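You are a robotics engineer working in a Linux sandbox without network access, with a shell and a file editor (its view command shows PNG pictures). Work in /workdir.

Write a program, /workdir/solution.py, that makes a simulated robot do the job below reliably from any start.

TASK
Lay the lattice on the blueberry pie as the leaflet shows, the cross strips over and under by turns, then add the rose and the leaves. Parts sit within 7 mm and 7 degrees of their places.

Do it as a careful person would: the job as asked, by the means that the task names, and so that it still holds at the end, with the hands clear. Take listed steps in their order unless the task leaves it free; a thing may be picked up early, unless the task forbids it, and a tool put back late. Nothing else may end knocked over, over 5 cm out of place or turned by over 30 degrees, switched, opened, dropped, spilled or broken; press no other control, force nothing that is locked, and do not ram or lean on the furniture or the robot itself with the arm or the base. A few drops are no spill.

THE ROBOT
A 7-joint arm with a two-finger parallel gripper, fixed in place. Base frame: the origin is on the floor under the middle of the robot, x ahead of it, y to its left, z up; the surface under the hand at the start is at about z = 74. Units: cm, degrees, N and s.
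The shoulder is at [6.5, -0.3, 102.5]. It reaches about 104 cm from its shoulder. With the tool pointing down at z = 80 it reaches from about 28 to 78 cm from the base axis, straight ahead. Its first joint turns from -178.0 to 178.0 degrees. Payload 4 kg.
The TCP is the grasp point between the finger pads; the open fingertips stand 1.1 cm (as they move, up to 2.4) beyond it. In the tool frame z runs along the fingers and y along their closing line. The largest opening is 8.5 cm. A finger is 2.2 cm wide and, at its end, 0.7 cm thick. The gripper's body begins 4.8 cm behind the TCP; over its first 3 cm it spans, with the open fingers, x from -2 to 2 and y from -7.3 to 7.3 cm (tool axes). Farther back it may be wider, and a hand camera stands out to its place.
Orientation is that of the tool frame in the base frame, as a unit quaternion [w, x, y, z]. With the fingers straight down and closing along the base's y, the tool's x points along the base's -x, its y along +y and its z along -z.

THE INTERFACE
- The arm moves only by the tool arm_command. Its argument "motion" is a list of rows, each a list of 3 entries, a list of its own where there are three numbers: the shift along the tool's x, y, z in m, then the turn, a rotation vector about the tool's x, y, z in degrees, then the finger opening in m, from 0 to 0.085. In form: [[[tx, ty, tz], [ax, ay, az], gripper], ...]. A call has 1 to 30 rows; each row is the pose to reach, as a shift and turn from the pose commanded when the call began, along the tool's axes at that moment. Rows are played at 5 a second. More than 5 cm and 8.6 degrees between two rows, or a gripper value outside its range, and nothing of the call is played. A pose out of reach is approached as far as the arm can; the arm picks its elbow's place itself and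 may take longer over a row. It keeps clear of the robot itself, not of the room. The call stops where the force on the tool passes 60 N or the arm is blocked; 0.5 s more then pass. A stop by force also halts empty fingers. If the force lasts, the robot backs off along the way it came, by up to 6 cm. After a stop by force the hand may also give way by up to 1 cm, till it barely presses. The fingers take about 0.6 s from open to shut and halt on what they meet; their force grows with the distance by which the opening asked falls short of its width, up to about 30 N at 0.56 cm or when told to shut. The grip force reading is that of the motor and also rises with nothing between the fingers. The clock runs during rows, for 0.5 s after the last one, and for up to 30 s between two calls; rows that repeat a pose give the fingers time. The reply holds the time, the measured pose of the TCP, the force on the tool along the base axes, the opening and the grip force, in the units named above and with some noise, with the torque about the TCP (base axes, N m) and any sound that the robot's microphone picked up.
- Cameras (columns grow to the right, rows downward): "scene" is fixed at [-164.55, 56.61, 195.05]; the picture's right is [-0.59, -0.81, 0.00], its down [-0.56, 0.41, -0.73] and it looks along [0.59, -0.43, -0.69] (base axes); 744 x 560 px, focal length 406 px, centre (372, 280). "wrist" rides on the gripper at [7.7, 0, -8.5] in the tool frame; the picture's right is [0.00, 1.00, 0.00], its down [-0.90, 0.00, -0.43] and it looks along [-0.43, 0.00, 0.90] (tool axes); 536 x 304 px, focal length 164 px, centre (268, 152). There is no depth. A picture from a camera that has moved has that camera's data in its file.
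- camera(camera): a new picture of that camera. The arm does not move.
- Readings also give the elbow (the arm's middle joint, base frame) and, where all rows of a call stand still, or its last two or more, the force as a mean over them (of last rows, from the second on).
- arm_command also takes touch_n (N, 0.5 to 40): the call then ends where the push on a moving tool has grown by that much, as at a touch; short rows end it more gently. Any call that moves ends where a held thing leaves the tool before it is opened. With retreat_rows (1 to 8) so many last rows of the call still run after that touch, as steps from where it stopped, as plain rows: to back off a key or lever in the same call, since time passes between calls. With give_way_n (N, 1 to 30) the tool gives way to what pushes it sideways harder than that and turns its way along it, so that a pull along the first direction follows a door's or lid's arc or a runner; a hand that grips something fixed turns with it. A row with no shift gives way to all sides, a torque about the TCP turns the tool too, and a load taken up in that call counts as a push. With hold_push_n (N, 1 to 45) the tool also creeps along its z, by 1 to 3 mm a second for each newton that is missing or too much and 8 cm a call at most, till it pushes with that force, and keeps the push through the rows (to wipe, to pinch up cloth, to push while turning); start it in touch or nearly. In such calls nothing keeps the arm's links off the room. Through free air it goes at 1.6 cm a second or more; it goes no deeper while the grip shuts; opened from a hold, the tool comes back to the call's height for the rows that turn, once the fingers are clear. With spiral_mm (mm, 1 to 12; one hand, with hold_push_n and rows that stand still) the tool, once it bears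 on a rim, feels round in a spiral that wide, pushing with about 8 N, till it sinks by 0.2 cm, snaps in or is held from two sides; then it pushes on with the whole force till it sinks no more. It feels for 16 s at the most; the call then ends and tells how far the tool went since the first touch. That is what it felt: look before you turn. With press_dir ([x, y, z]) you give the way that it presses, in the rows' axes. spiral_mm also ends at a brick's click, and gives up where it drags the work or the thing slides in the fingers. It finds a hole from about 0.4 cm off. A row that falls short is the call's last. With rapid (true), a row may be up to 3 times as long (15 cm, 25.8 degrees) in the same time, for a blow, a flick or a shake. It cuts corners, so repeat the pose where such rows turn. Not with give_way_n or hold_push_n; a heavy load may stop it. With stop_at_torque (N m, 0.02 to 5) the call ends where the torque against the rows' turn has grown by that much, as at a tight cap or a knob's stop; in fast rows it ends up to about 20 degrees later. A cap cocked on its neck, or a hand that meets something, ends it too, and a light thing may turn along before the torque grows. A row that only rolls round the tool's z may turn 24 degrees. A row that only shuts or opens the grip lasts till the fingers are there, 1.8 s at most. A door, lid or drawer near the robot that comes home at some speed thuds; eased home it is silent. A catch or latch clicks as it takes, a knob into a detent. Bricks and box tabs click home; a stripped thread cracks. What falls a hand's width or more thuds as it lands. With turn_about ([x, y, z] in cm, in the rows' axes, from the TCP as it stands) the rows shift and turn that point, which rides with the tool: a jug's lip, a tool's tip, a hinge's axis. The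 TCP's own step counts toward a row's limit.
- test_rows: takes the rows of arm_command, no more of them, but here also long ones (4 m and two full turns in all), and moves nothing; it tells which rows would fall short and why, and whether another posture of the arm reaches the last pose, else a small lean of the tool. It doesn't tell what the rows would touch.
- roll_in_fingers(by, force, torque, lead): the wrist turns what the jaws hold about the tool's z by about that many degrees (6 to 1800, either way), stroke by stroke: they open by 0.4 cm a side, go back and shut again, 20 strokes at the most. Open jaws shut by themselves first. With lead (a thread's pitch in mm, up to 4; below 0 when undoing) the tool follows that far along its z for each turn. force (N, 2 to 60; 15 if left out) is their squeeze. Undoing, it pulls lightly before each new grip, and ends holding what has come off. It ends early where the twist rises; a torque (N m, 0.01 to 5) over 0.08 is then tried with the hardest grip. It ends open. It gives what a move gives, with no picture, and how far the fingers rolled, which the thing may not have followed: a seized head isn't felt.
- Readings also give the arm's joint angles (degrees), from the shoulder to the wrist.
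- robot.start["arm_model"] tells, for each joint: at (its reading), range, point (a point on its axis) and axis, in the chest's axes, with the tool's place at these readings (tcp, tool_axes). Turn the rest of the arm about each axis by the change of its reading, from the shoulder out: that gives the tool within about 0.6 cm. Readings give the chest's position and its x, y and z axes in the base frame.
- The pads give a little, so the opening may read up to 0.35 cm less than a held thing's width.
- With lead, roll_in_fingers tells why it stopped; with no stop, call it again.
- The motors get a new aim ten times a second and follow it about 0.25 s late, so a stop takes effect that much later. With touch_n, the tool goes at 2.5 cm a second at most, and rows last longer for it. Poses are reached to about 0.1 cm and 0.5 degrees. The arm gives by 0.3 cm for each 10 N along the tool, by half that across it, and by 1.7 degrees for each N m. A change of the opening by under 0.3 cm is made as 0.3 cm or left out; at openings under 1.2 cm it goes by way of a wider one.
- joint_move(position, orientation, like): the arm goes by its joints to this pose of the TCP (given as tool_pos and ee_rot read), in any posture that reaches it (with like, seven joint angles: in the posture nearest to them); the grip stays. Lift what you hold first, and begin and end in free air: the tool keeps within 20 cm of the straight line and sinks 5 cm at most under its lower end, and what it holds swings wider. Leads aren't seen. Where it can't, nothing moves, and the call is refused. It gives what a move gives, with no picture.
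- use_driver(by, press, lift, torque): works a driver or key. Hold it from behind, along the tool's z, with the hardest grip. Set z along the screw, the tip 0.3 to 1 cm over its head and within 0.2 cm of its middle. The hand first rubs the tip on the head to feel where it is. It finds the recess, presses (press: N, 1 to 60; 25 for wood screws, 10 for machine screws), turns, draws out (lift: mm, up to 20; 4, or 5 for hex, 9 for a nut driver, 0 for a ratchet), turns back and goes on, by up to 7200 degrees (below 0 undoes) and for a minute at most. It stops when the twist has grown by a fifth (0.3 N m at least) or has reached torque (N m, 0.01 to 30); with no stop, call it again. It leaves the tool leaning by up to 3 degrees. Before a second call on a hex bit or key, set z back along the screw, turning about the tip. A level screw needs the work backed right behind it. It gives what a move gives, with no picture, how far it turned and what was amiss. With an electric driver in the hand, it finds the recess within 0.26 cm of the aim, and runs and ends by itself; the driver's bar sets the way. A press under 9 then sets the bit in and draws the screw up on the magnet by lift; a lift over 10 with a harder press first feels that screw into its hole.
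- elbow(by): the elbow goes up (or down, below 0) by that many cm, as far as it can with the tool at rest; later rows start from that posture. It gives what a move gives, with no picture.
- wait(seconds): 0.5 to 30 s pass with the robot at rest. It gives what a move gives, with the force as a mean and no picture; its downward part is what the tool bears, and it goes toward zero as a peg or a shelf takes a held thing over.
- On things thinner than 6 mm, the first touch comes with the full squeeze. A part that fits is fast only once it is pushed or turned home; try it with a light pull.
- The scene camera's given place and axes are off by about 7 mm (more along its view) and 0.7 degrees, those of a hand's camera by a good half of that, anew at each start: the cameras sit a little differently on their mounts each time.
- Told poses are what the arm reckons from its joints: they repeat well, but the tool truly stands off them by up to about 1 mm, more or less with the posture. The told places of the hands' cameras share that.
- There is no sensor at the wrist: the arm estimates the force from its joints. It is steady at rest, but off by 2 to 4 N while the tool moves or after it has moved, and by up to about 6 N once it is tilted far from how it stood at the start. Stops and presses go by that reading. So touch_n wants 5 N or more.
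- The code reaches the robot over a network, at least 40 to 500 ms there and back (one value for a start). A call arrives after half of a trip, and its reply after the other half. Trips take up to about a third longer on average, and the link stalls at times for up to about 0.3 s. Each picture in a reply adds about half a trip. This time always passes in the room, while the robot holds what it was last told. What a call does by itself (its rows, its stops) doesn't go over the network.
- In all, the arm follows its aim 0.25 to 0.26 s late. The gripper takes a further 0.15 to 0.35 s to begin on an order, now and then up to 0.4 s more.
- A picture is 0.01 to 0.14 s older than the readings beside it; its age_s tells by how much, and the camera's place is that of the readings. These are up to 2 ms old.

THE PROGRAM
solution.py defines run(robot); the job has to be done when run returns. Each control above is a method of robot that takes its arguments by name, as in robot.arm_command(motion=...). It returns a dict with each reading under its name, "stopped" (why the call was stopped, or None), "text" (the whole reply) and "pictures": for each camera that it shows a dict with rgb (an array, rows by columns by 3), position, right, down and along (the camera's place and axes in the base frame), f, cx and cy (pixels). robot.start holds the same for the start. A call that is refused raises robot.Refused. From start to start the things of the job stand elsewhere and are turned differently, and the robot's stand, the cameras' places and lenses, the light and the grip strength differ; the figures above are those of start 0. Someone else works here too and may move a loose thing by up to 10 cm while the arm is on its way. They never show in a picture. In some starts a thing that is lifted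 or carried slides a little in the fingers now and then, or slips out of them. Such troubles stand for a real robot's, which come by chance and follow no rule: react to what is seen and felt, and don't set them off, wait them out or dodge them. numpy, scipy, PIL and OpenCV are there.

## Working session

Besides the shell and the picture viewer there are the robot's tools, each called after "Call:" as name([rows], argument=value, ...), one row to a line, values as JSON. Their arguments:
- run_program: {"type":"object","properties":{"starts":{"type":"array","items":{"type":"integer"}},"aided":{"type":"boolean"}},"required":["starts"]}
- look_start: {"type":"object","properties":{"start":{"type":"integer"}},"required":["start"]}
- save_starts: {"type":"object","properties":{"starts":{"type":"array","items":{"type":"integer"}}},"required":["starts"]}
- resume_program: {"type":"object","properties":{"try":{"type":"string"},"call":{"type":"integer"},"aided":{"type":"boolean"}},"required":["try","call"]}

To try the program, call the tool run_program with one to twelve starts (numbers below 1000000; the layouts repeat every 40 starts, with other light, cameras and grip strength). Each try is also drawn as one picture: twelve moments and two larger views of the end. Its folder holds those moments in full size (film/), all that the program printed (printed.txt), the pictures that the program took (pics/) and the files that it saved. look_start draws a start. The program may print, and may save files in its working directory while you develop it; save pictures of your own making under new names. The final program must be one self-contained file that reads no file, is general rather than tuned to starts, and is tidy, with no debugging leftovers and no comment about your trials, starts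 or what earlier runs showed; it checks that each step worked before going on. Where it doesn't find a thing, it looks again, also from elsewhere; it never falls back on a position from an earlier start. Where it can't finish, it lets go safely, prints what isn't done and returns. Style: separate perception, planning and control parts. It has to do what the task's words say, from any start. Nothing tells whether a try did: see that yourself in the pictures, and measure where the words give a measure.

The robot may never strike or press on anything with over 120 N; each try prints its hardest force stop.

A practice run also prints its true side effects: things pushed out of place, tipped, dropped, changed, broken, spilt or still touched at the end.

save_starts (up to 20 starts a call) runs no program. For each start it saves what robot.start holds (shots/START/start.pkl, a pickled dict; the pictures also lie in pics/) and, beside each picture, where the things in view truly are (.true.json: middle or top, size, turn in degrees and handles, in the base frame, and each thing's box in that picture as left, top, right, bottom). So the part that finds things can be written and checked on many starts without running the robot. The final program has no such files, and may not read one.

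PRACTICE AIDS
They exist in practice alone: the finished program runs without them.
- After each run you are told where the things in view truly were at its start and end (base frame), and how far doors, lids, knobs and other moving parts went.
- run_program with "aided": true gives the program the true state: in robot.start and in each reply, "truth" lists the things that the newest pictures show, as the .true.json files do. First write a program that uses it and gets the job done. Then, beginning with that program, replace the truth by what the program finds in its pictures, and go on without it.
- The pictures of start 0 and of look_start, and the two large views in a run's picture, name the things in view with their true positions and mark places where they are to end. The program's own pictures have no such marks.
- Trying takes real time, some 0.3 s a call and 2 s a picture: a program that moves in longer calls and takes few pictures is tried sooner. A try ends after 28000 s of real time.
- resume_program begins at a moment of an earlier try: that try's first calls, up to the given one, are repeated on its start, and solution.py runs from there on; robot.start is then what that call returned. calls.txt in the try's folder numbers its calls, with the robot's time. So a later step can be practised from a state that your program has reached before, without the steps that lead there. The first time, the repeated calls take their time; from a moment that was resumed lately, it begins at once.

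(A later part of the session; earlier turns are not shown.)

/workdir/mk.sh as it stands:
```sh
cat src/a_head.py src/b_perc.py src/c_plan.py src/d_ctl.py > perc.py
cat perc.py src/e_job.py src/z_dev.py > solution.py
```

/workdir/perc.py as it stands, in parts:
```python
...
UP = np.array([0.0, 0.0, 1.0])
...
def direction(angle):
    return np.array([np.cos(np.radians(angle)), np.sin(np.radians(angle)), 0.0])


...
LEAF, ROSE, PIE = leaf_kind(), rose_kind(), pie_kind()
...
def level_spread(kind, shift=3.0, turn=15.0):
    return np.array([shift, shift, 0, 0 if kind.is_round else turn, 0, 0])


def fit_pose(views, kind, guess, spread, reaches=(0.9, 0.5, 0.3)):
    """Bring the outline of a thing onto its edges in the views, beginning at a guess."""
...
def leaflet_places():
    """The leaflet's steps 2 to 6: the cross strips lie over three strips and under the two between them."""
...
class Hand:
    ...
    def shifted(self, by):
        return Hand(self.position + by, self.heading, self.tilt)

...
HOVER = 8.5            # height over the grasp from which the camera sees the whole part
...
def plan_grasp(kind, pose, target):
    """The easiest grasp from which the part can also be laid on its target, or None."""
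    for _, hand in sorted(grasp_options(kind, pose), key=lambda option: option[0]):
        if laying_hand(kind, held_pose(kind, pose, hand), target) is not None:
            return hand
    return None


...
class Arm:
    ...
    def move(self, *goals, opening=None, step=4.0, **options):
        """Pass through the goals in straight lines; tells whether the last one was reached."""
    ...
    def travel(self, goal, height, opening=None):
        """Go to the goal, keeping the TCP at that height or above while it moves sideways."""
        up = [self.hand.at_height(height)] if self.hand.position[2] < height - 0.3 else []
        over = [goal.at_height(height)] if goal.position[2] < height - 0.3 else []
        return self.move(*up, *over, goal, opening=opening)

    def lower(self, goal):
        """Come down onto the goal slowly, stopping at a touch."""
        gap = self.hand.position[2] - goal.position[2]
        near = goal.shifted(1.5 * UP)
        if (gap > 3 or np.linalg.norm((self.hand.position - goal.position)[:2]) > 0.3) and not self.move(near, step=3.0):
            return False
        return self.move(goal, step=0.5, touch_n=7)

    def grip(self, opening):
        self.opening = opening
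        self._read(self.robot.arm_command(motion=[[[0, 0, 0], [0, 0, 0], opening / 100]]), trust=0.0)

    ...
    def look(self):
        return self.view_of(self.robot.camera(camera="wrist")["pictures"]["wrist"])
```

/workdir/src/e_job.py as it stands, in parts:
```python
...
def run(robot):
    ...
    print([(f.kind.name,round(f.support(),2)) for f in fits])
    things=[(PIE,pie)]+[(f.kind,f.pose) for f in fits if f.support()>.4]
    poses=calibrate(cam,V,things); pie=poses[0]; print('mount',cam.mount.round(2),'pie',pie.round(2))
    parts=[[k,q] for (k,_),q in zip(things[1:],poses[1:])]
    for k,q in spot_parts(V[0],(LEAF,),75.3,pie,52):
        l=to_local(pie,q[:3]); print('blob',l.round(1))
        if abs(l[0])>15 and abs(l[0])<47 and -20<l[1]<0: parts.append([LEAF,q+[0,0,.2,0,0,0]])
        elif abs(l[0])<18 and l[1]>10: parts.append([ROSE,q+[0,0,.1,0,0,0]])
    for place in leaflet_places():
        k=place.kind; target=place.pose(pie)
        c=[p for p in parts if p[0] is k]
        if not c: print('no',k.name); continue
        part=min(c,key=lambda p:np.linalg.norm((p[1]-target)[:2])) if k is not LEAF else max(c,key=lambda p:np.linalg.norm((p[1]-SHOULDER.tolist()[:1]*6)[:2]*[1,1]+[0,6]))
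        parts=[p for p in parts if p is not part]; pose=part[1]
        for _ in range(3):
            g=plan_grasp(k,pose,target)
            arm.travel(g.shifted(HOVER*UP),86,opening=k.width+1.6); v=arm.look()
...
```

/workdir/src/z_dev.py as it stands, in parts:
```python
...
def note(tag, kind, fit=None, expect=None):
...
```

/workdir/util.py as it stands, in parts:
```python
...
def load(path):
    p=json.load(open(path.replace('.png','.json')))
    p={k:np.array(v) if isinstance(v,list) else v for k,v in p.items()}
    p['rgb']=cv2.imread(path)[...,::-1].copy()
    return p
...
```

```bash
cd /workdir && for s in 0 2 3 4 9 6; do echo "#### $s"; grep -E "==|grip|hold|STOP|SOUND|Trace" runs/007_start$s/log.txt | paste -s | sed 's/==/\n==/g' | sed -E 's/ +/ /g; s/\t/ /g' | cut -c1-220; done
```

```text
#### 0

== bottom strip long strip tilt 0 twist -37 stretch 59.8  grip True [0.01 0.07 0.05] 1.65 1.49 21.2  STOP call 14 stopped in row 3: the held thing left the tool; the commanded pose is now the measured one [14.51, 58.96, 
== bottom strip short strip tilt 0 twist 18 stretch 53.4  grip True [0.02 0.01 0.08] 1.65 1.73 5.7  hold 1.73 5.4 
== bottom strip short strip tilt 0 twist -47 stretch 68.7  STOP call 41 stopped in row 1: the held thing left the tool; the commanded pose is now the measured one [2.7, 68.31, 77.45] [91.8, 67.1, -2.8, 42.5, 2.7, 70.4, -
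== cross strip long strip tilt 0 twist 2 stretch 52.3  grip True [0.05 0.01 0.07] 1.65 1.81 6.5  hold 1.81 5.6 
== cross strip long strip tilt 0 twist 7 stretch 52.8  grip True [0.03 0.04 0.11] 1.65 1.51 22.4  STOP call 70 stopped in row 3: the held thing left the tool; the commanded pose is now the measured one [49.57, 29.28, 84.
== cross strip long strip tilt 0 twist -40 stretch 62.9  grip True [-0.02 0.08 0.03] 1.65 1.81 7.3  hold 1.81 7.2 
== cross strip short strip tilt 0 twist 23 stretch 55.1  STOP call 97 stopped in row 1: the held thing left the tool; the commanded pose is now the measured one [58.16, 16.8, 77.46] [13.9, 49.7, -6.7, 83.7, 7.0, 47.1, 18
== cross strip short strip tilt -6 twist -50 stretch 70.2  STOP call 111 stopped in row 1: the held thing left the tool; the commanded pose is now the measured one [-1.05, 71.61, 77.63] [96.4, 70.4, -4.1, 35.0, 9.0, 71.1
== top strip long strip tilt 0 twist 13 stretch 53.6  grip True [-0.03 0.02 0.05] 1.65 1.43 21.6  STOP call 126 stopped in row 3: the held thing left the tool; the commanded pose is now the measured one [52.77, 25.39, 84
== top strip long strip tilt 0 twist -43 stretch 66.2  grip True [-0.05 0.05 0.04] 1.65 1.84 5.3  hold 1.84 5.4 
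== rose rose tilt 0 twist 0 stretch 37.0  STOP call 153 stopped in row 1: the held thing left the tool; the commanded pose is now the measured one [25.24, 31.21, 76.71] [51.1, 36.3, -9.7, 121.5, 14.6, 23.2, -14.1]  grip 
== leaf leaf tilt -39 twist 50 stretch 71.0  STOP call 166 stopped in row 1: the held thing left the tool; the commanded pose is now the measured one [13.36, 81.47, 77.67] [63.8, 83.1, -47.9, 28.7, 13.4, 56.0, 64.7]  gri
== leaf leaf tilt -27 twist 55 stretch 70.5  grip True [-0.01 -0. 0.1 ] 1.85 1.59 19.4  STOP call 180 stopped in row 3: the held thing left the tool; the commanded pose is now the measured one [18.26, 76.46, 85.6] [63.6,
== leaf leaf tilt -12 twist 58 stretch 70.6  grip True [0.01 0.04 0.09] 1.85 2.05 4.7  hold 2.0 5.1 
== leaf leaf tilt 0 twist -72 stretch 70.1  STOP call 205 stopped in row 1: the held thing left the tool; the commanded pose is now the measured one [69.08, 29.85, 77.37] [27.6, 70.1, 9.3, 35.6, -9.0, 74.9, -68.3]  grip 
== leaf leaf tilt 0 twist -77 stretch 68.5  STOP call 218 stopped in row 1: the held thing left the tool; the commanded pose is now the measured one [64.21, 35.46, 77.43] [34.6, 66.8, 10.8, 43.2, -10.7, 70.8, -72.0]  gri
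== leaf leaf tilt 0 twist -83 stretch 67.6  grip True [ 0.07 -0.01 0.03] 1.85 1.65 18.4  STOP call 232 stopped in row 3: the held thing left the tool; the commanded pose is now the measured one [59.49, 40.92, 85.27] [40.
#### 2

== bottom strip long strip tilt 0 twist -34 stretch 46.3  STOP call 13 stopped in row 1: the held thing left the tool; the commanded pose is now the measured one [43.43, 26.57, 77.48] [27.9, 42.1, -11.2, 103.1, 13.1, 36.
== bottom strip short strip tilt 0 twist 41 stretch 48.9  STOP call 27 stopped in row 1: the held thing left the tool; the commanded pose is now the measured one [44.07, -30.08, 77.39] [-43.8, 44.1, -8.4, 97.6, 9.4, 39.1
== bottom strip short strip tilt 0 twist -48 stretch 54.9  grip True [ 0.05 -0.01 0.04] 1.65 1.68 6.1  STOP call 42 stopped in row 2: the held thing left the tool; the commanded pose is now the measured one [41.5, 41.54,
== cross strip long strip tilt 0 twist 24 stretch 42.2  grip True [-0.05 -0.02 0.09] 1.65 1.48 24.1  STOP call 56 stopped in row 3: the held thing left the tool; the commanded pose is now the measured one [44.89, -15.01,
== cross strip long strip tilt 0 twist -39 stretch 49.2  grip True [ 0.05 -0.01 -0.01] 1.65 1.64 6.5  hold 1.64 6.4 
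== cross strip long strip tilt 0 twist 30 stretch 44.4  STOP call 83 stopped in row 1: the held thing left the tool; the commanded pose is now the measured one [45.24, -20.03, 77.53] [-35.1, 40.6, -11.6, 107.0, 13.6, 33.
== cross strip short strip tilt 0 twist -51 stretch 58.8  grip True [-0.03 0. 0.09] 1.65 1.64 5.4  hold 1.64 5.4 
== cross strip short strip tilt 0 twist 46 stretch 52.3  grip True [0.06 0.03 0.05] 1.65 1.48 25.3  STOP call 112 stopped in row 3: the held thing left the tool; the commanded pose is now the measured one [44.42, -35.0, 
== top strip long strip tilt 0 twist 35 stretch 47.1  grip True [ 0.01 -0.03 0.01] 1.65 1.68 5.6  STOP call 126 stopped in row 3: the held thing left the tool; the commanded pose is now the measured one [45.38, -25.0, 84
== top strip long strip tilt 0 twist -43 stretch 52.5  STOP call 139 stopped in row 1: the held thing left the tool; the commanded pose is now the measured one [43.1, 36.55, 77.47] [44.2, 46.8, -0.4, 90.0, 0.5, 43.5, -43
== rose rose tilt -3 twist -135 stretch 26.1  STOP call 153 stopped in row 1: the held thing left the tool; the commanded pose is now the measured one [30.39, 1.52, 76.67] [16.8, 30.8, 14.2, 142.1, -26.2, 11.2, -110.2]  
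== leaf leaf tilt 0 twist 51 stretch 68.7  STOP call 166 stopped in row 1: the held thing left the tool; the commanded pose is now the measured one [58.21, 44.31, 77.39] [33.2, 69.5, -24.5, 41.3, 24.2, 72.6, 41.9]  grip 
== leaf leaf tilt 0 twist 56 stretch 64.3  STOP call 179 stopped in row 1: the held thing left the tool; the commanded pose is now the measured one [58.44, 36.89, 77.5] [25.2, 62.8, -24.6, 57.5, 24.3, 64.2, 43.6]  grip T
== leaf leaf tilt 0 twist -56 stretch 63.8  STOP call 193 stopped in row 1: the held thing left the tool; the commanded pose is now the measured one [61.09, -31.69, 77.5] [-24.0, 59.6, 14.4, 60.5, -14.5, 61.6, -47.3]  gr
== leaf leaf tilt 0 twist 62 stretch 60.5  STOP call 206 stopped in row 1: the held thing left the tool; the commanded pose is now the measured one [58.58, 29.48, 77.46] [17.0, 58.3, -25.6, 69.1, 25.4, 58.0, 46.5]  grip 
== leaf leaf tilt 0 twist -62 stretch 60.1  STOP call 219 stopped in row 1: the held thing left the tool; the commanded pose is now the measured one [60.67, -24.28, 77.46] [-16.4, 55.1, 15.7, 71.6, -15.8, 55.3, -51.3]  g
== leaf leaf tilt 0 twist -69 stretch 57.2  grip True [0.06 0.04 0.07] 1.85 1.56 24.6  STOP call 233 stopped in row 2: the held thing left the tool; the commanded pose is now the measured one [60.36, -16.83, 83.53] [-9.6
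#### 3

== bottom strip long strip tilt 0 twist -41 stretch 49.2  grip True [-0.04 0.02 0.07] 1.65 1.37 22.8  STOP call 14 stopped in row 1: the held thing left the tool; the commanded pose is now the measured one [42.09, 32.87,
== bottom strip short strip tilt 0 twist 35 stretch 44.0  grip True [-0.06 0.04 0.09] 1.65 1.84 5.0  hold 1.84 5.5 
== bottom strip short strip tilt 0 twist -53 stretch 59.1  grip True [ 0.1 -0.02 0. ] 1.65 1.84 5.6  hold 1.84 6.3 
== cross strip long strip tilt 0 twist 15 stretch 39.1  grip True [-0. -0.01 0.05] 1.65 1.37 12.3  STOP call 56 stopped in row 1: the held thing left the tool; the commanded pose is now the measured one [43.16, -10.61, 8
== cross strip long strip tilt 0 twist -45 stretch 52.6  grip True [ 0.06 -0. 0.01] 1.65 1.84 5.8  hold 1.84 5.0 
== cross strip long strip tilt 0 twist 22 stretch 40.7  grip True [-0.01 0.06 0.09] 1.65 1.84 5.9  hold 1.84 6.1 
== cross strip short strip tilt 0 twist -56 stretch 63.1  grip True [-0.01 -0.02 0.07] 1.65 1.84 5.8  hold 1.84 5.9 
== cross strip short strip tilt 0 twist 40 stretch 47.0  grip True [0.04 0.03 0.03] 1.65 1.6 0.2  STOP call 112 stopped in row 1: the held thing left the tool; the commanded pose is now the measured one [41.26, -30.64, 8
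== top strip long strip tilt 0 twist 28 stretch 42.8  grip True [ 0.02 0. -0.01] 1.65 1.84 5.7  hold 1.84 5.9 
== top strip long strip tilt 0 twist -49 stretch 56.2  grip True [-0.08 -0. 0.04] 1.65 1.84 5.9  hold 1.84 5.5  STOP call 145 stopped in row 5: the force on the tool changed by as much as was asked; the commanded pose no
== rose rose tilt -12 twist -121 stretch 26.0  grip True [-0. -0.02 0.02] 2.4 2.17 16.8  STOP call 154 stopped in row 1: the held thing left the tool; the commanded pose is now the measured one [27.7, -0.58, 78.99] [31.8
== leaf leaf tilt -6 twist 46 stretch 69.7  grip True [0.05 0.01 0.07] 1.85 1.88 23.0  STOP call 167 stopped in row 1: the held thing left the tool; the commanded pose is now the measured one [56.9, 50.52, 80.85] [34.4, 
== leaf leaf tilt 0 twist 51 stretch 67.2  STOP call 179 stopped in row 1: the held thing left the tool; the commanded pose is now the measured one [56.94, 43.27, 77.47] [29.3, 68.3, -33.4, 47.8, 32.6, 70.9, 36.4]  grip 
== leaf leaf tilt 0 twist 57 stretch 62.9  grip True [0.01 0.01 0.01] 1.85 1.77 21.8  STOP call 193 stopped in row 1: the held thing left the tool; the commanded pose is now the measured one [57.21, 35.95, 80.51] [20.8, 
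== leaf leaf tilt 0 twist -62 stretch 59.5  grip True [0.03 0.04 0. ] 1.85 1.67 20.5  STOP call 206 stopped in row 1: the held thing left the tool; the commanded pose is now the measured one [58.14, -28.19, 80.57] [-23.3
== leaf leaf tilt 0 twist -69 stretch 56.5  grip True [0.07 0.01 0.03] 1.85 2.03 4.3  hold 1.99 6.1 
== leaf leaf tilt 0 twist -76 stretch 54.3  grip True [ 0.04 -0.04 0.1 ] 1.85 1.67 19.8  STOP call 232 stopped in row 1: the held thing left the tool; the commanded pose is now the measured one [58.38, -13.49, 80.66] [-9
#### 4

== bottom strip long strip tilt 0 twist -29 stretch 56.9  grip True [0.01 0.02 0.09] 1.65 1.85 4.5  hold 1.85 4.7 
== bottom strip short strip tilt 0 twist 32 stretch 59.5  grip True [0.03 0.01 0.06] 1.65 1.85 4.9  hold 1.85 5.3 
== bottom strip short strip tilt 0 twist -41 stretch 64.2  grip True [ 0.02 -0.05 0. ] 1.65 1.85 5.0  hold 1.85 5.0 
== cross strip long strip tilt 0 twist 18 stretch 54.7  grip True [0.09 0.05 0.06] 1.65 1.85 4.6  hold 1.85 5.4 
== cross strip long strip tilt 0 twist -33 stretch 59.4  grip True [-0.04 0.02 -0.01] 1.65 1.85 4.5  hold 1.85 5.1 
== cross strip long strip tilt 0 twist 23 stretch 56.4  grip True [0.04 0.11 0.05] 1.65 1.85 4.6  hold 1.85 5.1 
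== cross strip short strip tilt 0 twist -45 stretch 67.6  grip True [0. 0.02 0.01] 1.65 1.85 4.8  hold 1.85 5.3 
== cross strip short strip tilt 0 twist 36 stretch 62.3  grip True [ 0.03 -0. 0.03] 1.65 1.85 4.9  hold 1.85 4.8 
== top strip long strip tilt 0 twist 27 stretch 58.4  grip True [0.06 0.09 0.01] 1.65 1.85 5.0  hold 1.85 5.0 
== top strip long strip tilt 0 twist -37 stretch 62.3  grip True [-0.04 -0.01 0.04] 1.65 1.85 4.9  hold 1.85 5.0 
== rose rose tilt 0 twist 0 stretch 35.9  grip True [ 0.01 -0.01 0.06] 2.4 2.52 4.9  hold 2.52 4.7 
== leaf leaf tilt -30 twist 56 stretch 71.0  grip True [-0.02 0.02 0. ] 1.85 1.92 9.6  STOP call 167 stopped in row 3: the held thing left the tool; the commanded pose is now the measured one [20.5, 77.11, 85.49] [63.3, 
== leaf leaf tilt -21 twist -62 stretch 70.6  grip True [0.05 0.04 0.12] 1.85 2.04 3.6  hold 2.04 4.1 
== leaf leaf tilt -18 twist 60 stretch 70.4  STOP call 194 stopped in row 1: the held thing left the tool; the commanded pose is now the measured one [25.46, 71.99, 77.67] [59.6, 75.5, -37.9, 33.3, 21.8, 67.8, 59.3]  gri
== leaf leaf tilt -9 twist -68 stretch 70.5  grip True [-0.04 0.01 0.1 ] 1.85 2.04 4.2  hold 2.04 4.8 
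== leaf leaf tilt -6 twist 66 stretch 70.2  grip True [0.02 0.07 0.11] 1.85 1.89 24.9  STOP call 221 stopped in row 3: the held thing left the tool; the commanded pose is now the measured one [30.82, 66.79, 85.46] [61.4,
== leaf leaf tilt 0 twist -73 stretch 69.9  grip True [0.06 0.01 0.05] 1.85 1.79 19.8  STOP call 234 stopped in row 3: the held thing left the tool; the commanded pose is now the measured one [66.96, 33.88, 85.23] [31.8,
#### 9

== bottom strip long strip tilt 0 twist -41 stretch 56.2  grip True [ 0.07 -0.03 0.03] 1.65 1.89 4.5  hold 1.89 4.1 
== bottom strip short strip tilt 0 twist 30 stretch 43.2  grip True [0. 0.06 0.08] 1.65 1.83 4.3  hold 1.83 4.1 
== bottom strip short strip tilt 0 twist -51 stretch 65.9  grip True [ 0.04 -0.01 0.03] 1.65 1.83 4.6  hold 1.83 5.1 
== cross strip long strip tilt 0 twist 9 stretch 39.8  grip True [ 0.03 -0.04 0.07] 1.65 1.83 5.1  hold 1.83 4.7 
== cross strip long strip tilt 0 twist -44 stretch 59.6  grip True [ 0.02 -0.01 0.11] 1.65 1.83 4.5  hold 1.83 5.1 
== cross strip long strip tilt 0 twist 16 stretch 40.8  grip True [0.03 0.01 0.01] 1.65 1.83 4.3  hold 1.83 4.1 
== cross strip short strip tilt 0 twist -54 stretch 69.9  grip True [-0.02 -0. 0. ] 1.65 1.83 4.7  hold 1.83 3.8 
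== cross strip short strip tilt 0 twist 35 stretch 45.8  grip True [-0.02 -0.01 0.02] 1.65 1.83 4.8  STOP call 112 stopped in row 3: the held thing left the tool; the commanded pose is now the measured one [44.07, -24.8,
== top strip long strip tilt 0 twist 23 stretch 42.5  grip True [0.06 0.02 0.07] 1.65 1.83 4.1  hold 1.83 4.5 
== top strip long strip tilt 0 twist -47 stretch 63.1  grip True [0.03 0.04 0.04] 1.65 1.83 4.5  hold 1.83 4.2 
== rose rose tilt 0 twist 0 stretch 29.6  grip True [ 0.03 -0.02 0.01] 2.4 2.6 3.4  hold 2.57 2.7 
== leaf leaf tilt -24 twist 48 stretch 70.9  grip True [ 0.01 -0.02 0.09] 1.85 2.05 4.3  hold 2.05 3.3 
== leaf leaf tilt -12 twist 52 stretch 70.3  grip True [0.04 0.06 0.01] 1.85 2.05 4.1  hold 2.05 4.3 
== leaf leaf tilt 0 twist 56 stretch 69.8  grip True [ 0.01 -0.02 0. ] 1.85 2.08 3.5  hold 2.08 3.5 
== leaf leaf tilt 0 twist -65 stretch 59.3  grip True [0.06 0.07 0.07] 1.85 2.05 4.0  hold 2.05 4.1 
== leaf leaf tilt 0 twist -72 stretch 56.7  grip True [ 0.04 -0.02 0.01] 1.85 2.05 4.1  hold 2.05 3.7 
== leaf leaf tilt 0 twist -81 stretch 55.1  grip True [0.04 0.07 0.1 ] 1.85 2.05 4.4  STOP call 234 stopped in row 8: the held thing left the tool; the commanded pose is now the measured one [46.67, 17.56, 85.37] [18.9, 
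#### 6

== bottom strip long strip tilt 0 twist -28 stretch 46.1  grip True [-0.05 -0.02 0.1 ] 1.65 1.79 5.4  hold 1.79 5.9 
== bottom strip short strip tilt 0 twist 45 stretch 48.8  grip True [0.01 0.01 0.07] 1.65 1.79 4.5  hold 1.79 5.0 
== bottom strip short strip tilt 0 twist -43 stretch 53.5  grip True [0.09 0.01 0.09] 1.65 1.68 6.1  hold 1.68 5.8 
== cross strip long strip tilt 0 twist 28 stretch 41.3  grip True [0.06 0.04 0.02] 1.65 1.79 4.9  hold 1.79 4.8 
== cross strip long strip tilt 0 twist -33 stretch 48.7  grip True [0.05 0.02 0.01] 1.65 1.68 6.8  hold 1.72 6.1 
== cross strip long strip tilt 0 twist 34 stretch 43.8  grip True [ 0.07 -0.02 0.02] 1.65 1.79 4.9  hold 1.79 5.2 
== cross strip short strip tilt 0 twist -47 stretch 57.1  grip True [ 0.07 -0. 0.09] 1.65 1.72 5.4  hold 1.72 5.1 
== cross strip short strip tilt 0 twist 49 stretch 52.4  grip True [ 0.06 -0.03 0.04] 1.65 1.72 6.0  hold 1.72 6.3 
== top strip long strip tilt 0 twist 39 stretch 46.7  grip True [ 0.04 -0.04 0.06] 1.65 1.76 6.4  hold 1.76 5.8 
== top strip long strip tilt 0 twist -38 stretch 51.6  grip True [0.03 0.01 0.09] 1.65 1.79 5.7  hold 1.79 5.7 
== rose rose tilt -3 twist -120 stretch 26.4  grip True [-0.03 0.02 0.01] 2.4 2.52 3.9  hold 2.52 3.9 
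== leaf leaf tilt 0 twist 56 stretch 68.1  grip True [-0.03 0.02 0. ] 1.85 2.0 4.6  hold 2.0 3.9 
== leaf leaf tilt 0 twist 61 stretch 64.1  grip True [0.02 0.01 0.03] 1.85 2.0 4.2  hold 2.0 4.2 
== leaf leaf tilt 0 twist -54 stretch 63.2  grip True [ 0.08 -0.02 0.03] 1.85 2.0 3.9  hold 2.0 4.0 
== leaf leaf tilt 0 twist 68 stretch 60.9  grip True [ 0.04 -0.02 0.05] 1.85 2.0 4.3  hold 2.0 4.5 
== leaf leaf tilt 0 twist -61 stretch 59.3  grip True [ 0.01 0.01 -0.02] 1.85 2.0 4.6  hold 2.0 4.6 
== leaf leaf tilt 0 twist -67 stretch 56.0  grip True [0.05 0.02 0.09] 1.85 2.0 4.0  hold 2.0 4.2
```

```bash
cd /workdir && cat runs/007_start0/printed.txt | cut -c1-600 | head -40; head -30 runs/007_start0/log.txt | cut -c1-260
```

```text
joints [   5.9   25.2  -58.2   22.2  -10.7   23.1 -104.2] [ 96.6  83.3  25.3 121.5  26.1  84.8  84.1] time 333.8 cpu 15 pics 73
[('long strip', np.float64(0.96)), ('short strip', np.float64(0.89)), ('long strip', np.float64(0.97)), ('short strip', np.float64(0.99)), ('short strip', np.float64(0.93)), ('long strip', np.float64(1.0)), ('long strip', np.float64(1.0)), ('long strip', np.fl
mount [ 0.28 -0.11  0.29 -0.04 -0.36  0.19] pie [ 31.88  48.06  78.8  135.07   0.     0.  ]
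blob [-31.8 -14.   -3.5]
blob [-24.3 -14.4  -3.5]
blob [-39.  -13.5  -3.5]
blob [ 30.  -10.5  -3.5]
blob [ 22.6 -10.5  -3.5]
blob [ 37.3 -10.5  -3.5]
blob [-7.2 16.3 -3.5]
blob [-50.3   8.3  -3.5]
   hover #5 long strip fit [13.35, 57.79, 75.5, 45.3, 0.0, 0.0] sup [85, 85, 10, 10]/[85, 85, 10, 10] | true-fit [-0.03, 0.04, 0.0] -0.3 tilt 0
== bottom strip long strip tilt 0 twist -37 stretch 59.8
   grip True [0.01 0.07 0.05] 1.65 1.49 21.2
   STOP call 14 stopped in row 3: the held thing left the tool; the commanded pose is now the measured one [14.51, 58.96, 83.8] [79.9, 49.7, -3.5, 68.8, 2.9, 61.7, -38.3]
   lift #6 long strip | true-exp [-0.01, -0.09, -6.29] -0.3 tilt 0
   over #7 long strip | true-exp [4.64, 20.71, -6.25] -3.8 tilt 0
   hold 1.65 0.1
   pie [ 0.03  0.04 -0.08] 0.98 165
   after #8 long strip fit [32.6, 48.41, 79.3, 205.4, 0.0, 0.0] sup [0, 0, 0, 10]/[71, 85, 5, 10] | true-fit [-4.12, 20.23, -3.8] 15.6 | true-exp [2.17, 20.7, -3.8] -4.1 tilt 0
   pie True [0.02 0.01 0.03] 1.0
   hover #9 short strip fit [54.88, 20.58, 75.5, 41.26, 0.0, 0.0] sup [63, 63, 10, 10]/[63, 63, 10, 10] | true-fit [0.09, 0.08, 0.0] -0.3 tilt 0
== bottom strip short strip tilt 0 twist 18 stretch 53.4
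   grip True [0.02 0.01 0.08] 1.65 1.73 5.7
   lift #10 short strip | true-exp [-0.06, -0.05, -0.01] -0.3 tilt 0
   over #11 short strip | true-exp [0.03, -0.01, 0.01] -0.1 tilt 0
   hold 1.73 5.4
   pie [ 0.07 -0.01  0.11] 0.77 159
   after #12 short strip fit [38.09, 41.89, 79.3, 225.19, 0.0, 0.0] sup [0, 35, 8, 5]/[0, 63, 8, 10] | true-fit [0.06, 0.07, 0.0] -0.2 | true-exp [0.04, 0.02, 0.0] -0.1 tilt 0
   pie True [0.   0.02 0.04] 0.96
   hover #13 short strip fit [2.67, 68.31, 75.5, 45.32, 0.0, 0.0] sup [63, 63, 10, 10]/[63, 63, 10, 10] | true-fit [0.01, 0.11, 0.0] -0.3 tilt 0
```

View /workdir/runs/007_start2/film.png

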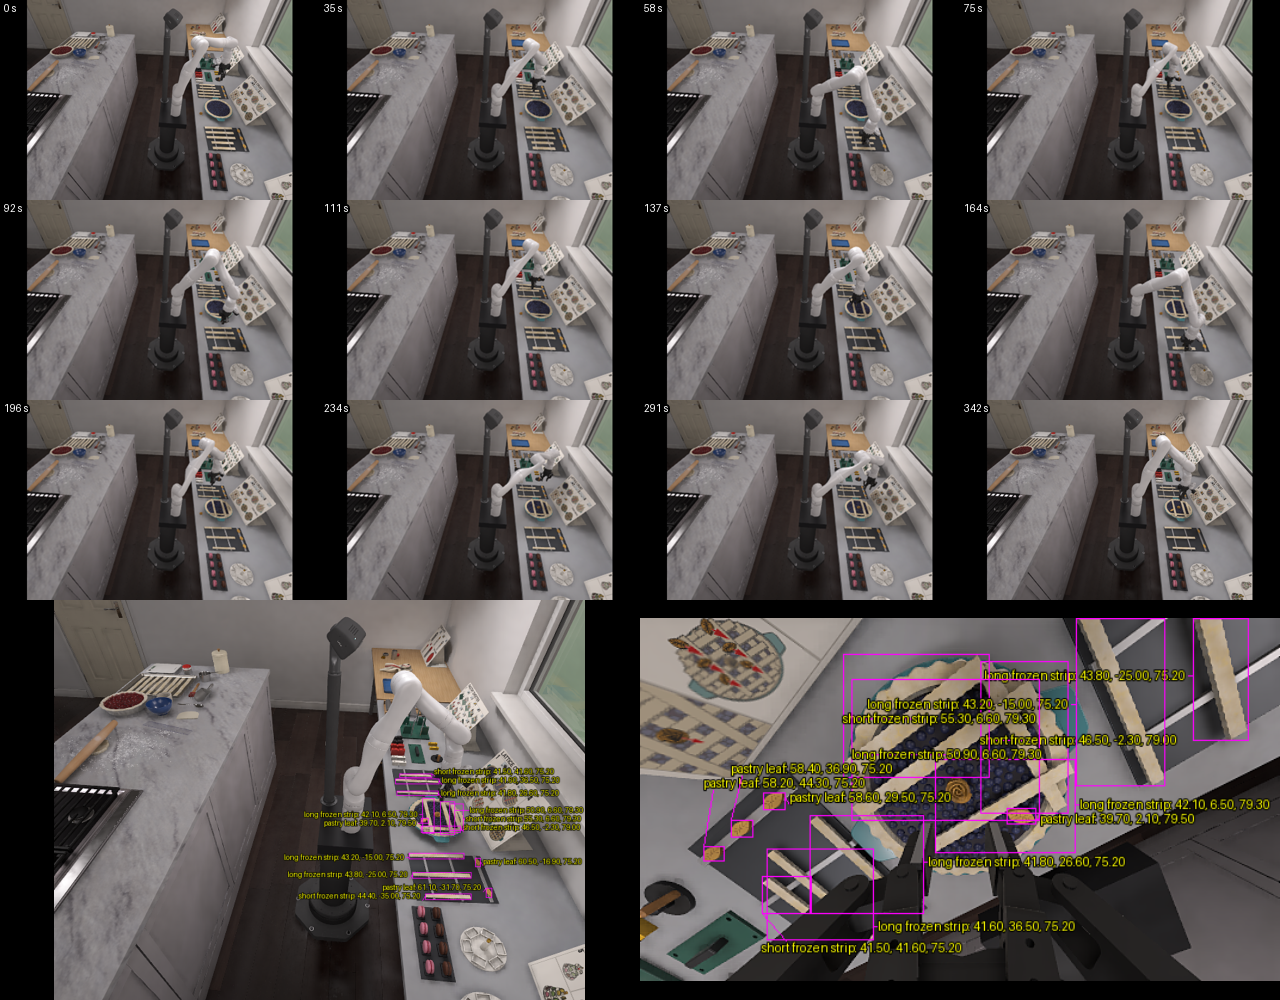

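```bash
cd /workdir && sed -n 1,22p runs/007_start2/calls.txt | cut -c1-330; grep -E "grip|hold" runs/007_start2/log.txt | paste -s | cut -c1-1500; python3 -c "
import pickle
L=pickle.load(open('runs/007_start2/log.pkl','rb'))
for i in (5,6):
  print(i,L['views'][i]['opening'])
  for t in L['views'][i]['truth'][:6]: print(t)
"
```

```text
1 8.8 s joint_move
2 8.9 s camera
3 12.4 s arm_command
4 12.5 s camera
5 16.0 s arm_command
6 16.1 s camera
7 19.6 s arm_command
8 19.7 s camera
9 35.2 s arm_command
10 35.3 s camera
11 36.8 s arm_command
12 38.2 s arm_command
13 40.5 s arm_command
14 41.7 s arm_command
15 41.8 s camera
16 44.0 s arm_command
17 44.1 s camera
18 45.2 s arm_command
19 46.9 s arm_command
20 48.0 s arm_command
21 49.5 s arm_command
22 49.6 s camera
   grip True [ 0.05 -0.04  0.01] 1.65 1.88 0.1	   hold 1.6 0.1	   grip True [-0.02  0.03 -0.08] 1.65 1.88 2.0	   hold 1.64 1.0	   grip True [ 0.05 -0.01  0.04] 1.65 1.68 6.1	   hold 1.6 0.1	   grip True [-0.05 -0.02  0.09] 1.65 1.48 24.1	   hold 1.68 0.2	   grip True [ 0.05 -0.01 -0.01] 1.65 1.64 6.5	   hold 1.64 6.4	   grip True [0.04 0.01 0.06] 1.65 1.64 0.0	   hold 1.68 0.5	   grip True [-0.03  0.    0.09] 1.65 1.64 5.4	   hold 1.64 5.4	   grip True [0.06 0.03 0.05] 1.65 1.48 25.3	   hold 1.68 0.0	   grip True [ 0.01 -0.03  0.01] 1.65 1.68 5.6	   hold 1.64 0.0	   grip True [-0.04 -0.07  0.  ] 1.65 2.0 0.1	   hold 1.6 0.0	   grip True [ 0.03  0.02 -0.02] 2.4 2.72 1.5	   hold 2.4 0.9	   grip True [-0.01  0.04 -0.07] 1.85 1.88 0.0	   hold 1.88 0.0	   grip True [0.06 0.02 0.04] 1.85 2.24 0.1	   hold 1.84 0.1	   grip True [ 0.03 -0.01  0.04] 1.85 1.88 0.1	   hold 1.88 0.1	   grip True [ 0.07 -0.    0.  ] 1.85 1.88 0.1	   hold 1.88 0.1	   grip True [0.02 0.04 0.  ] 1.85 2.24 0.2	   hold 1.88 0.9	   grip True [0.06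 0.04 0.07] 1.85 1.56 24.6	   hold 1.88 0.1
5 3.76
{'name': 'short frozen strip', 'centre': [44.4, -35.1, 75.2], 'size': [17.5, 2.2, 0.5], 'yaw': 3.0, 'tilt': 0, 'foot_top_z': [75.0, 75.5]}
{'name': 'long frozen strip', 'centre': [43.9, -25.1, 75.2], 'size': [23.5, 2.2, 0.5], 'yaw': 3.0, 'tilt': 0, 'foot_top_z': [75.0, 75.5]}
{'name': 'short frozen strip', 'centre': [44.2, -30.1, 75.2], 'size': [17.5, 2.2, 0.5], 'yaw': 3.0, 'tilt': 0, 'foot_top_z': [75.0, 75.5]}
{'name': 'short frozen strip', 'centre': [41.4, 46.6, 75.2], 'size': [17.5, 2.2, 0.5], 'yaw': 1.0, 'tilt': 0, 'foot_top_z': [75.0, 75.5]}
{'name': 'long frozen strip', 'centre': [43.7, -20.1, 75.2], 'size': [23.5, 2.2, 0.5], 'yaw': 3.0, 'tilt': 0, 'foot_top_z': [75.0, 75.5]}
{'name': 'long frozen strip', 'centre': [43.5, -15.1, 75.2], 'size': [23.5, 2.2, 0.5], 'yaw': 3.0, 'tilt': 0, 'foot_top_z': [75.0, 75.5]}
6 1.6
{'name': 'short frozen strip', 'centre': [44.4, -35.1, 75.2], 'size': [17.5, 2.2, 0.5], 'yaw': 3.0, 'tilt': 0, 'foot_top_z': [75.0, 75.5]}
{'name': 'long frozen strip', 'centre': [43.9, -25.1, 75.2], 'size': [23.5, 2.2, 0.5], 'yaw': 3.0, 'tilt': 0, 'foot_top_z': [75.0, 75.5]}
{'name': 'short frozen strip', 'centre': [44.2, -30.1, 75.2], 'size': [17.5, 2.2, 0.5], 'yaw': 3.0, 'tilt': 0, 'foot_top_z': [75.0, 75.5]}
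{'name': 'short frozen strip', 'centre': [41.4, 46.6, 75.2], 'size': [17.5, 2.2, 0.5], 'yaw': 1.0, 'tilt': 0, 'foot_top_z': [75.0, 75.5]}
{'name': 'long frozen strip', 'centre': [43.7, -20.1, 75.2], 'size': [23.5, 2.2, 0.5], 'yaw': 3.0, 'tilt': 0, 'foot_top_z': [75.0, 75.5]}
{'name': 'long frozen strip', 'centre': [43.5, -15.1, 75.2], 'size': [23.5, 2.2, 0.5], 'yaw': 3.0, 'tilt': 0, 'foot_top_z': [75.0, 75.5]}
```

```bash
cd /workdir && cp src/e_job.py src/e_base.py && python3 - <<'E'
s=open('src/e_base.py').read()
head=s[:s.index("    for place in leaflet_places():")]
body='''
    def rd(r): return (r['gripper_width'], r['grasp_force'], round(r['ft_force'][2],1))
    strips=[p for p in parts if p[0].is_strip]; strips.sort(key=lambda p: p[1][1])
    leaves=[p for p in parts if p[0] is LEAF]; leaves.sort(key=lambda p: p[1][1])
    T=[(strips[0],[2.05,2.0,1.95,1.9],0,0),(strips[1],[1.85,1.8,1.75],0,0),(strips[2],[1.85,1.8,1.75,1.7,1.65],1,0),(strips[3],[2.15,2.1,2.05,2.0,1.95,1.9,1.8],0,.35),
       (leaves[1],[2.25,2.2,2.15,2.1,2.05,2.0,1.95],0,0),(leaves[2],[2.1,2.05,2.0,1.95,1.9],1,0)]
    for (k,pose),cmds,slow,deep in T:
        g=plan_grasp(k,pose,pose)
        arm.travel(g.shifted(HOVER*UP),84,opening=k.width+1.6); v=arm.look()
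        pose=fit_pose([v],k,pose,level_spread(k)).pose; g=plan_grasp(k,pose,pose)
        if deep: g=g.shifted(-deep*UP+direction(g.heading)*(-1.0))
        arm.lower(g); print('==',k.name,'slow',slow,'deep',deep,arm.hand.position)
        for c in cmds:
            ops=[c+.93,c+.62,c+.62,c+.31,c+.31,c,c] if slow else [c]
            r=robot.arm_command(motion=[[[0,0,0],[0,0,0],o/100] for o in ops]); arm.opening=c
            out=[rd(r),rd(robot.wait(seconds=.5)),rd(robot.wait(seconds=1))]
            ok=arm.move(g.shifted(2*UP)); out.append((ok,arm.width,arm.squeeze))
            print('  ',c,out)
            if not ok: arm.look()
            arm.move(g,opening=None if ok else k.width+1.6,step=1); arm.grip(k.width+1.6)
        arm.move(g.shifted(HOVER*UP)); note('end',k,fit_pose([arm.look()],k,pose,level_spread(k)),pose)
'''
open('src/e_job.py','w').write(head+body)
E
sh mk.sh
```

```text
(no output)
```

Call:
run_program(starts=[2,3], aided=true)

```text
start 2: the program ran to its end; ended at 318 s after 233 calls; force stops 0; side effects: lat under0 broken; lat under2 broken; lat under4 broken; lat cross1 broken; lat leaf3 broken; picture: runs/008_start2/film.png
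truly, at the start (base frame, cm): short frozen strip middle [44.4, -35.1, 75.2], turned 3.0 degrees; long frozen strip middle [43.9, -25.1, 75.2], turned 3.0 degrees; short frozen strip middle [44.2, -30.1, 75.2], turned 3.0 degrees; short frozen strip middle [41.4, 46.6, 75.2], turned 1.0 degrees; long frozen strip middle [43.7, -20.1, 75.2], turned 3.0 degrees; long frozen strip middle [43.5, -15.1, 75.2], turned 3.0 degrees; long frozen strip middle [41.6, 36.6, 75.2], turned 1.0 degrees; short frozen strip middle [41.5, 41.6, 75.2], turned 1.0 degrees; long frozen strip middle [41.7, 31.6, 75.2], turned 1.0 degrees; long frozen strip middle [41.8, 26.6, 75.2], turned 1.0 degrees; pastry leaf middle [58.3, 44.3, 75.2], turned -89.0 degrees; pastry leaf middle [58.4, 37.0, 75.2], turned -89.0 degrees; pastry leaf middle [58.6, 29.6, 75.2], turned -89.0 degrees; pastry leaf middle [60.4, -16.9, 75.2], turned -87.0 degrees; pastry leaf middle [60.7, -24.3, 75.2], turned -87.0 degrees; pastry leaf middle [61.1, -31.7, 75.2], turned -87.0 degrees
truly, at the end (base frame, cm): short frozen strip middle [44.9, -35.0, 75.2], turned 3.0 degrees; long frozen strip middle [44.4, -25.1, 75.2], turned 3.0 degrees; short frozen strip middle [44.7, -30.1, 75.2], turned 3.0 degrees; short frozen strip middle [41.4, 46.6, 75.2], turned 1.0 degrees; long frozen strip middle [44.2, -20.1, 75.2], turned 3.0 degrees; long frozen strip middle [44.0, -15.1, 75.2], turned 3.0 degrees; long frozen strip middle [41.6, 36.6, 75.2], turned 1.0 degrees; short frozen strip middle [41.5, 41.6, 75.2], turned 1.0 degrees; long frozen strip middle [41.7, 31.6, 75.2], turned 1.0 degrees; long frozen strip middle [41.8, 26.6, 75.2], turned 1.0 degrees; pastry leaf middle [58.4, 37.0, 75.2], turned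 -89.0 degrees; pastry leaf middle [58.6, 29.6, 75.2], turned -89.0 degrees; pastry leaf middle [59.8, -17.2, 75.0], turned -101.0 degrees; pastry leaf middle [60.1, -24.6, 75.0], turned -98.0 degrees; pastry leaf middle [61.6, -31.7, 75.2], turned -87.0 degrees; pastry rose middle [30.2, 1.4, 74.7], turned -90.0 degrees
joints [ -53.1   12.8  -51.5   67.    -9.8   34.2 -110.6] [ 25.2  54.9  12.  107.7  18.3  72.4  67.7] time 318.1 cpu 13 pics 20

start 3: the program ran to its end; ended at 387 s after 231 calls; force stops 0; side effects: lat under2 broken; lat under4 broken; lat leaf3 broken; lat leaf4 broken; picture: runs/008_start3/film.png
truly, at the start (base frame, cm): short frozen strip middle [41.2, -30.6, 75.2], turned -1.0 degrees; long frozen strip middle [41.4, -20.6, 75.2], turned -1.0 degrees; short frozen strip middle [41.3, -25.6, 75.2], turned -1.0 degrees; short frozen strip middle [40.0, 52.8, 75.2], turned 1.0 degrees; long frozen strip middle [41.4, -15.6, 75.2], turned -1.0 degrees; long frozen strip middle [41.5, -10.6, 75.2], turned -1.0 degrees; long frozen strip middle [40.2, 42.8, 75.2], turned 1.0 degrees; short frozen strip middle [40.1, 47.8, 75.2], turned 1.0 degrees; long frozen strip middle [40.4, 37.8, 75.2], turned 1.0 degrees; long frozen strip middle [40.5, 32.8, 75.2], turned 1.0 degrees; pastry leaf middle [56.8, 50.7, 75.2], turned -89.0 degrees; pastry leaf middle [57.0, 43.3, 75.2], turned -89.0 degrees; pastry leaf middle [57.2, 35.9, 75.2], turned -89.0 degrees; pastry leaf middle [58.3, -13.4, 75.2], turned -91.0 degrees; pastry leaf middle [58.2, -20.8, 75.2], turned -91.0 degrees; pastry leaf middle [58.0, -28.2, 75.2], turned -91.0 degrees
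truly, at the end (base frame, cm): short frozen strip middle [41.2, -30.6, 75.2], turned -1.0 degrees; long frozen strip middle [41.5, -20.6, 75.2], turned -1.0 degrees; short frozen strip middle [41.3, -25.6, 75.2], turned -1.0 degrees; short frozen strip middle [40.0, 52.8, 75.2], turned 1.0 degrees; long frozen strip middle [41.5, -15.6, 75.2], turned -1.0 degrees; long frozen strip middle [41.5, -10.6, 75.2], turned -1.0 degrees; long frozen strip middle [40.2, 42.8, 75.2], turned 1.0 degrees; short frozen strip middle [40.1, 47.8, 75.2], turned 1.0 degrees; long frozen strip middle [40.4, 37.8, 75.2], turned 1.0 degrees; long frozen strip middle [40.5, 32.8, 75.2], turned 1.0 degrees; pastry leaf middle [58.2, -13.5, 75.2], turned -91.0 degrees; pastry leaf middle [58.1, -20.8, 75.2], turned -92.0 degrees; pastry leaf middle [58.0, -28.2, 75.2], turned -91.0 degrees; pastry rose middle [27.4, -0.9, 74.7], turned 131.0 degrees; freezer rack middle [45.2, -20.6, 74.5], turned -91.0 degrees; blueberry pie middle [46.5, 11.5, 76.4], turned -90.0 degrees
joints [ -49.4   14.4  -46.5   77.   -14.6   29.2 -113. ] [ 33.8  51.1  16.1 112.9  15.   72.8  64.5] time 386.5 cpu 13 pics 18
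```

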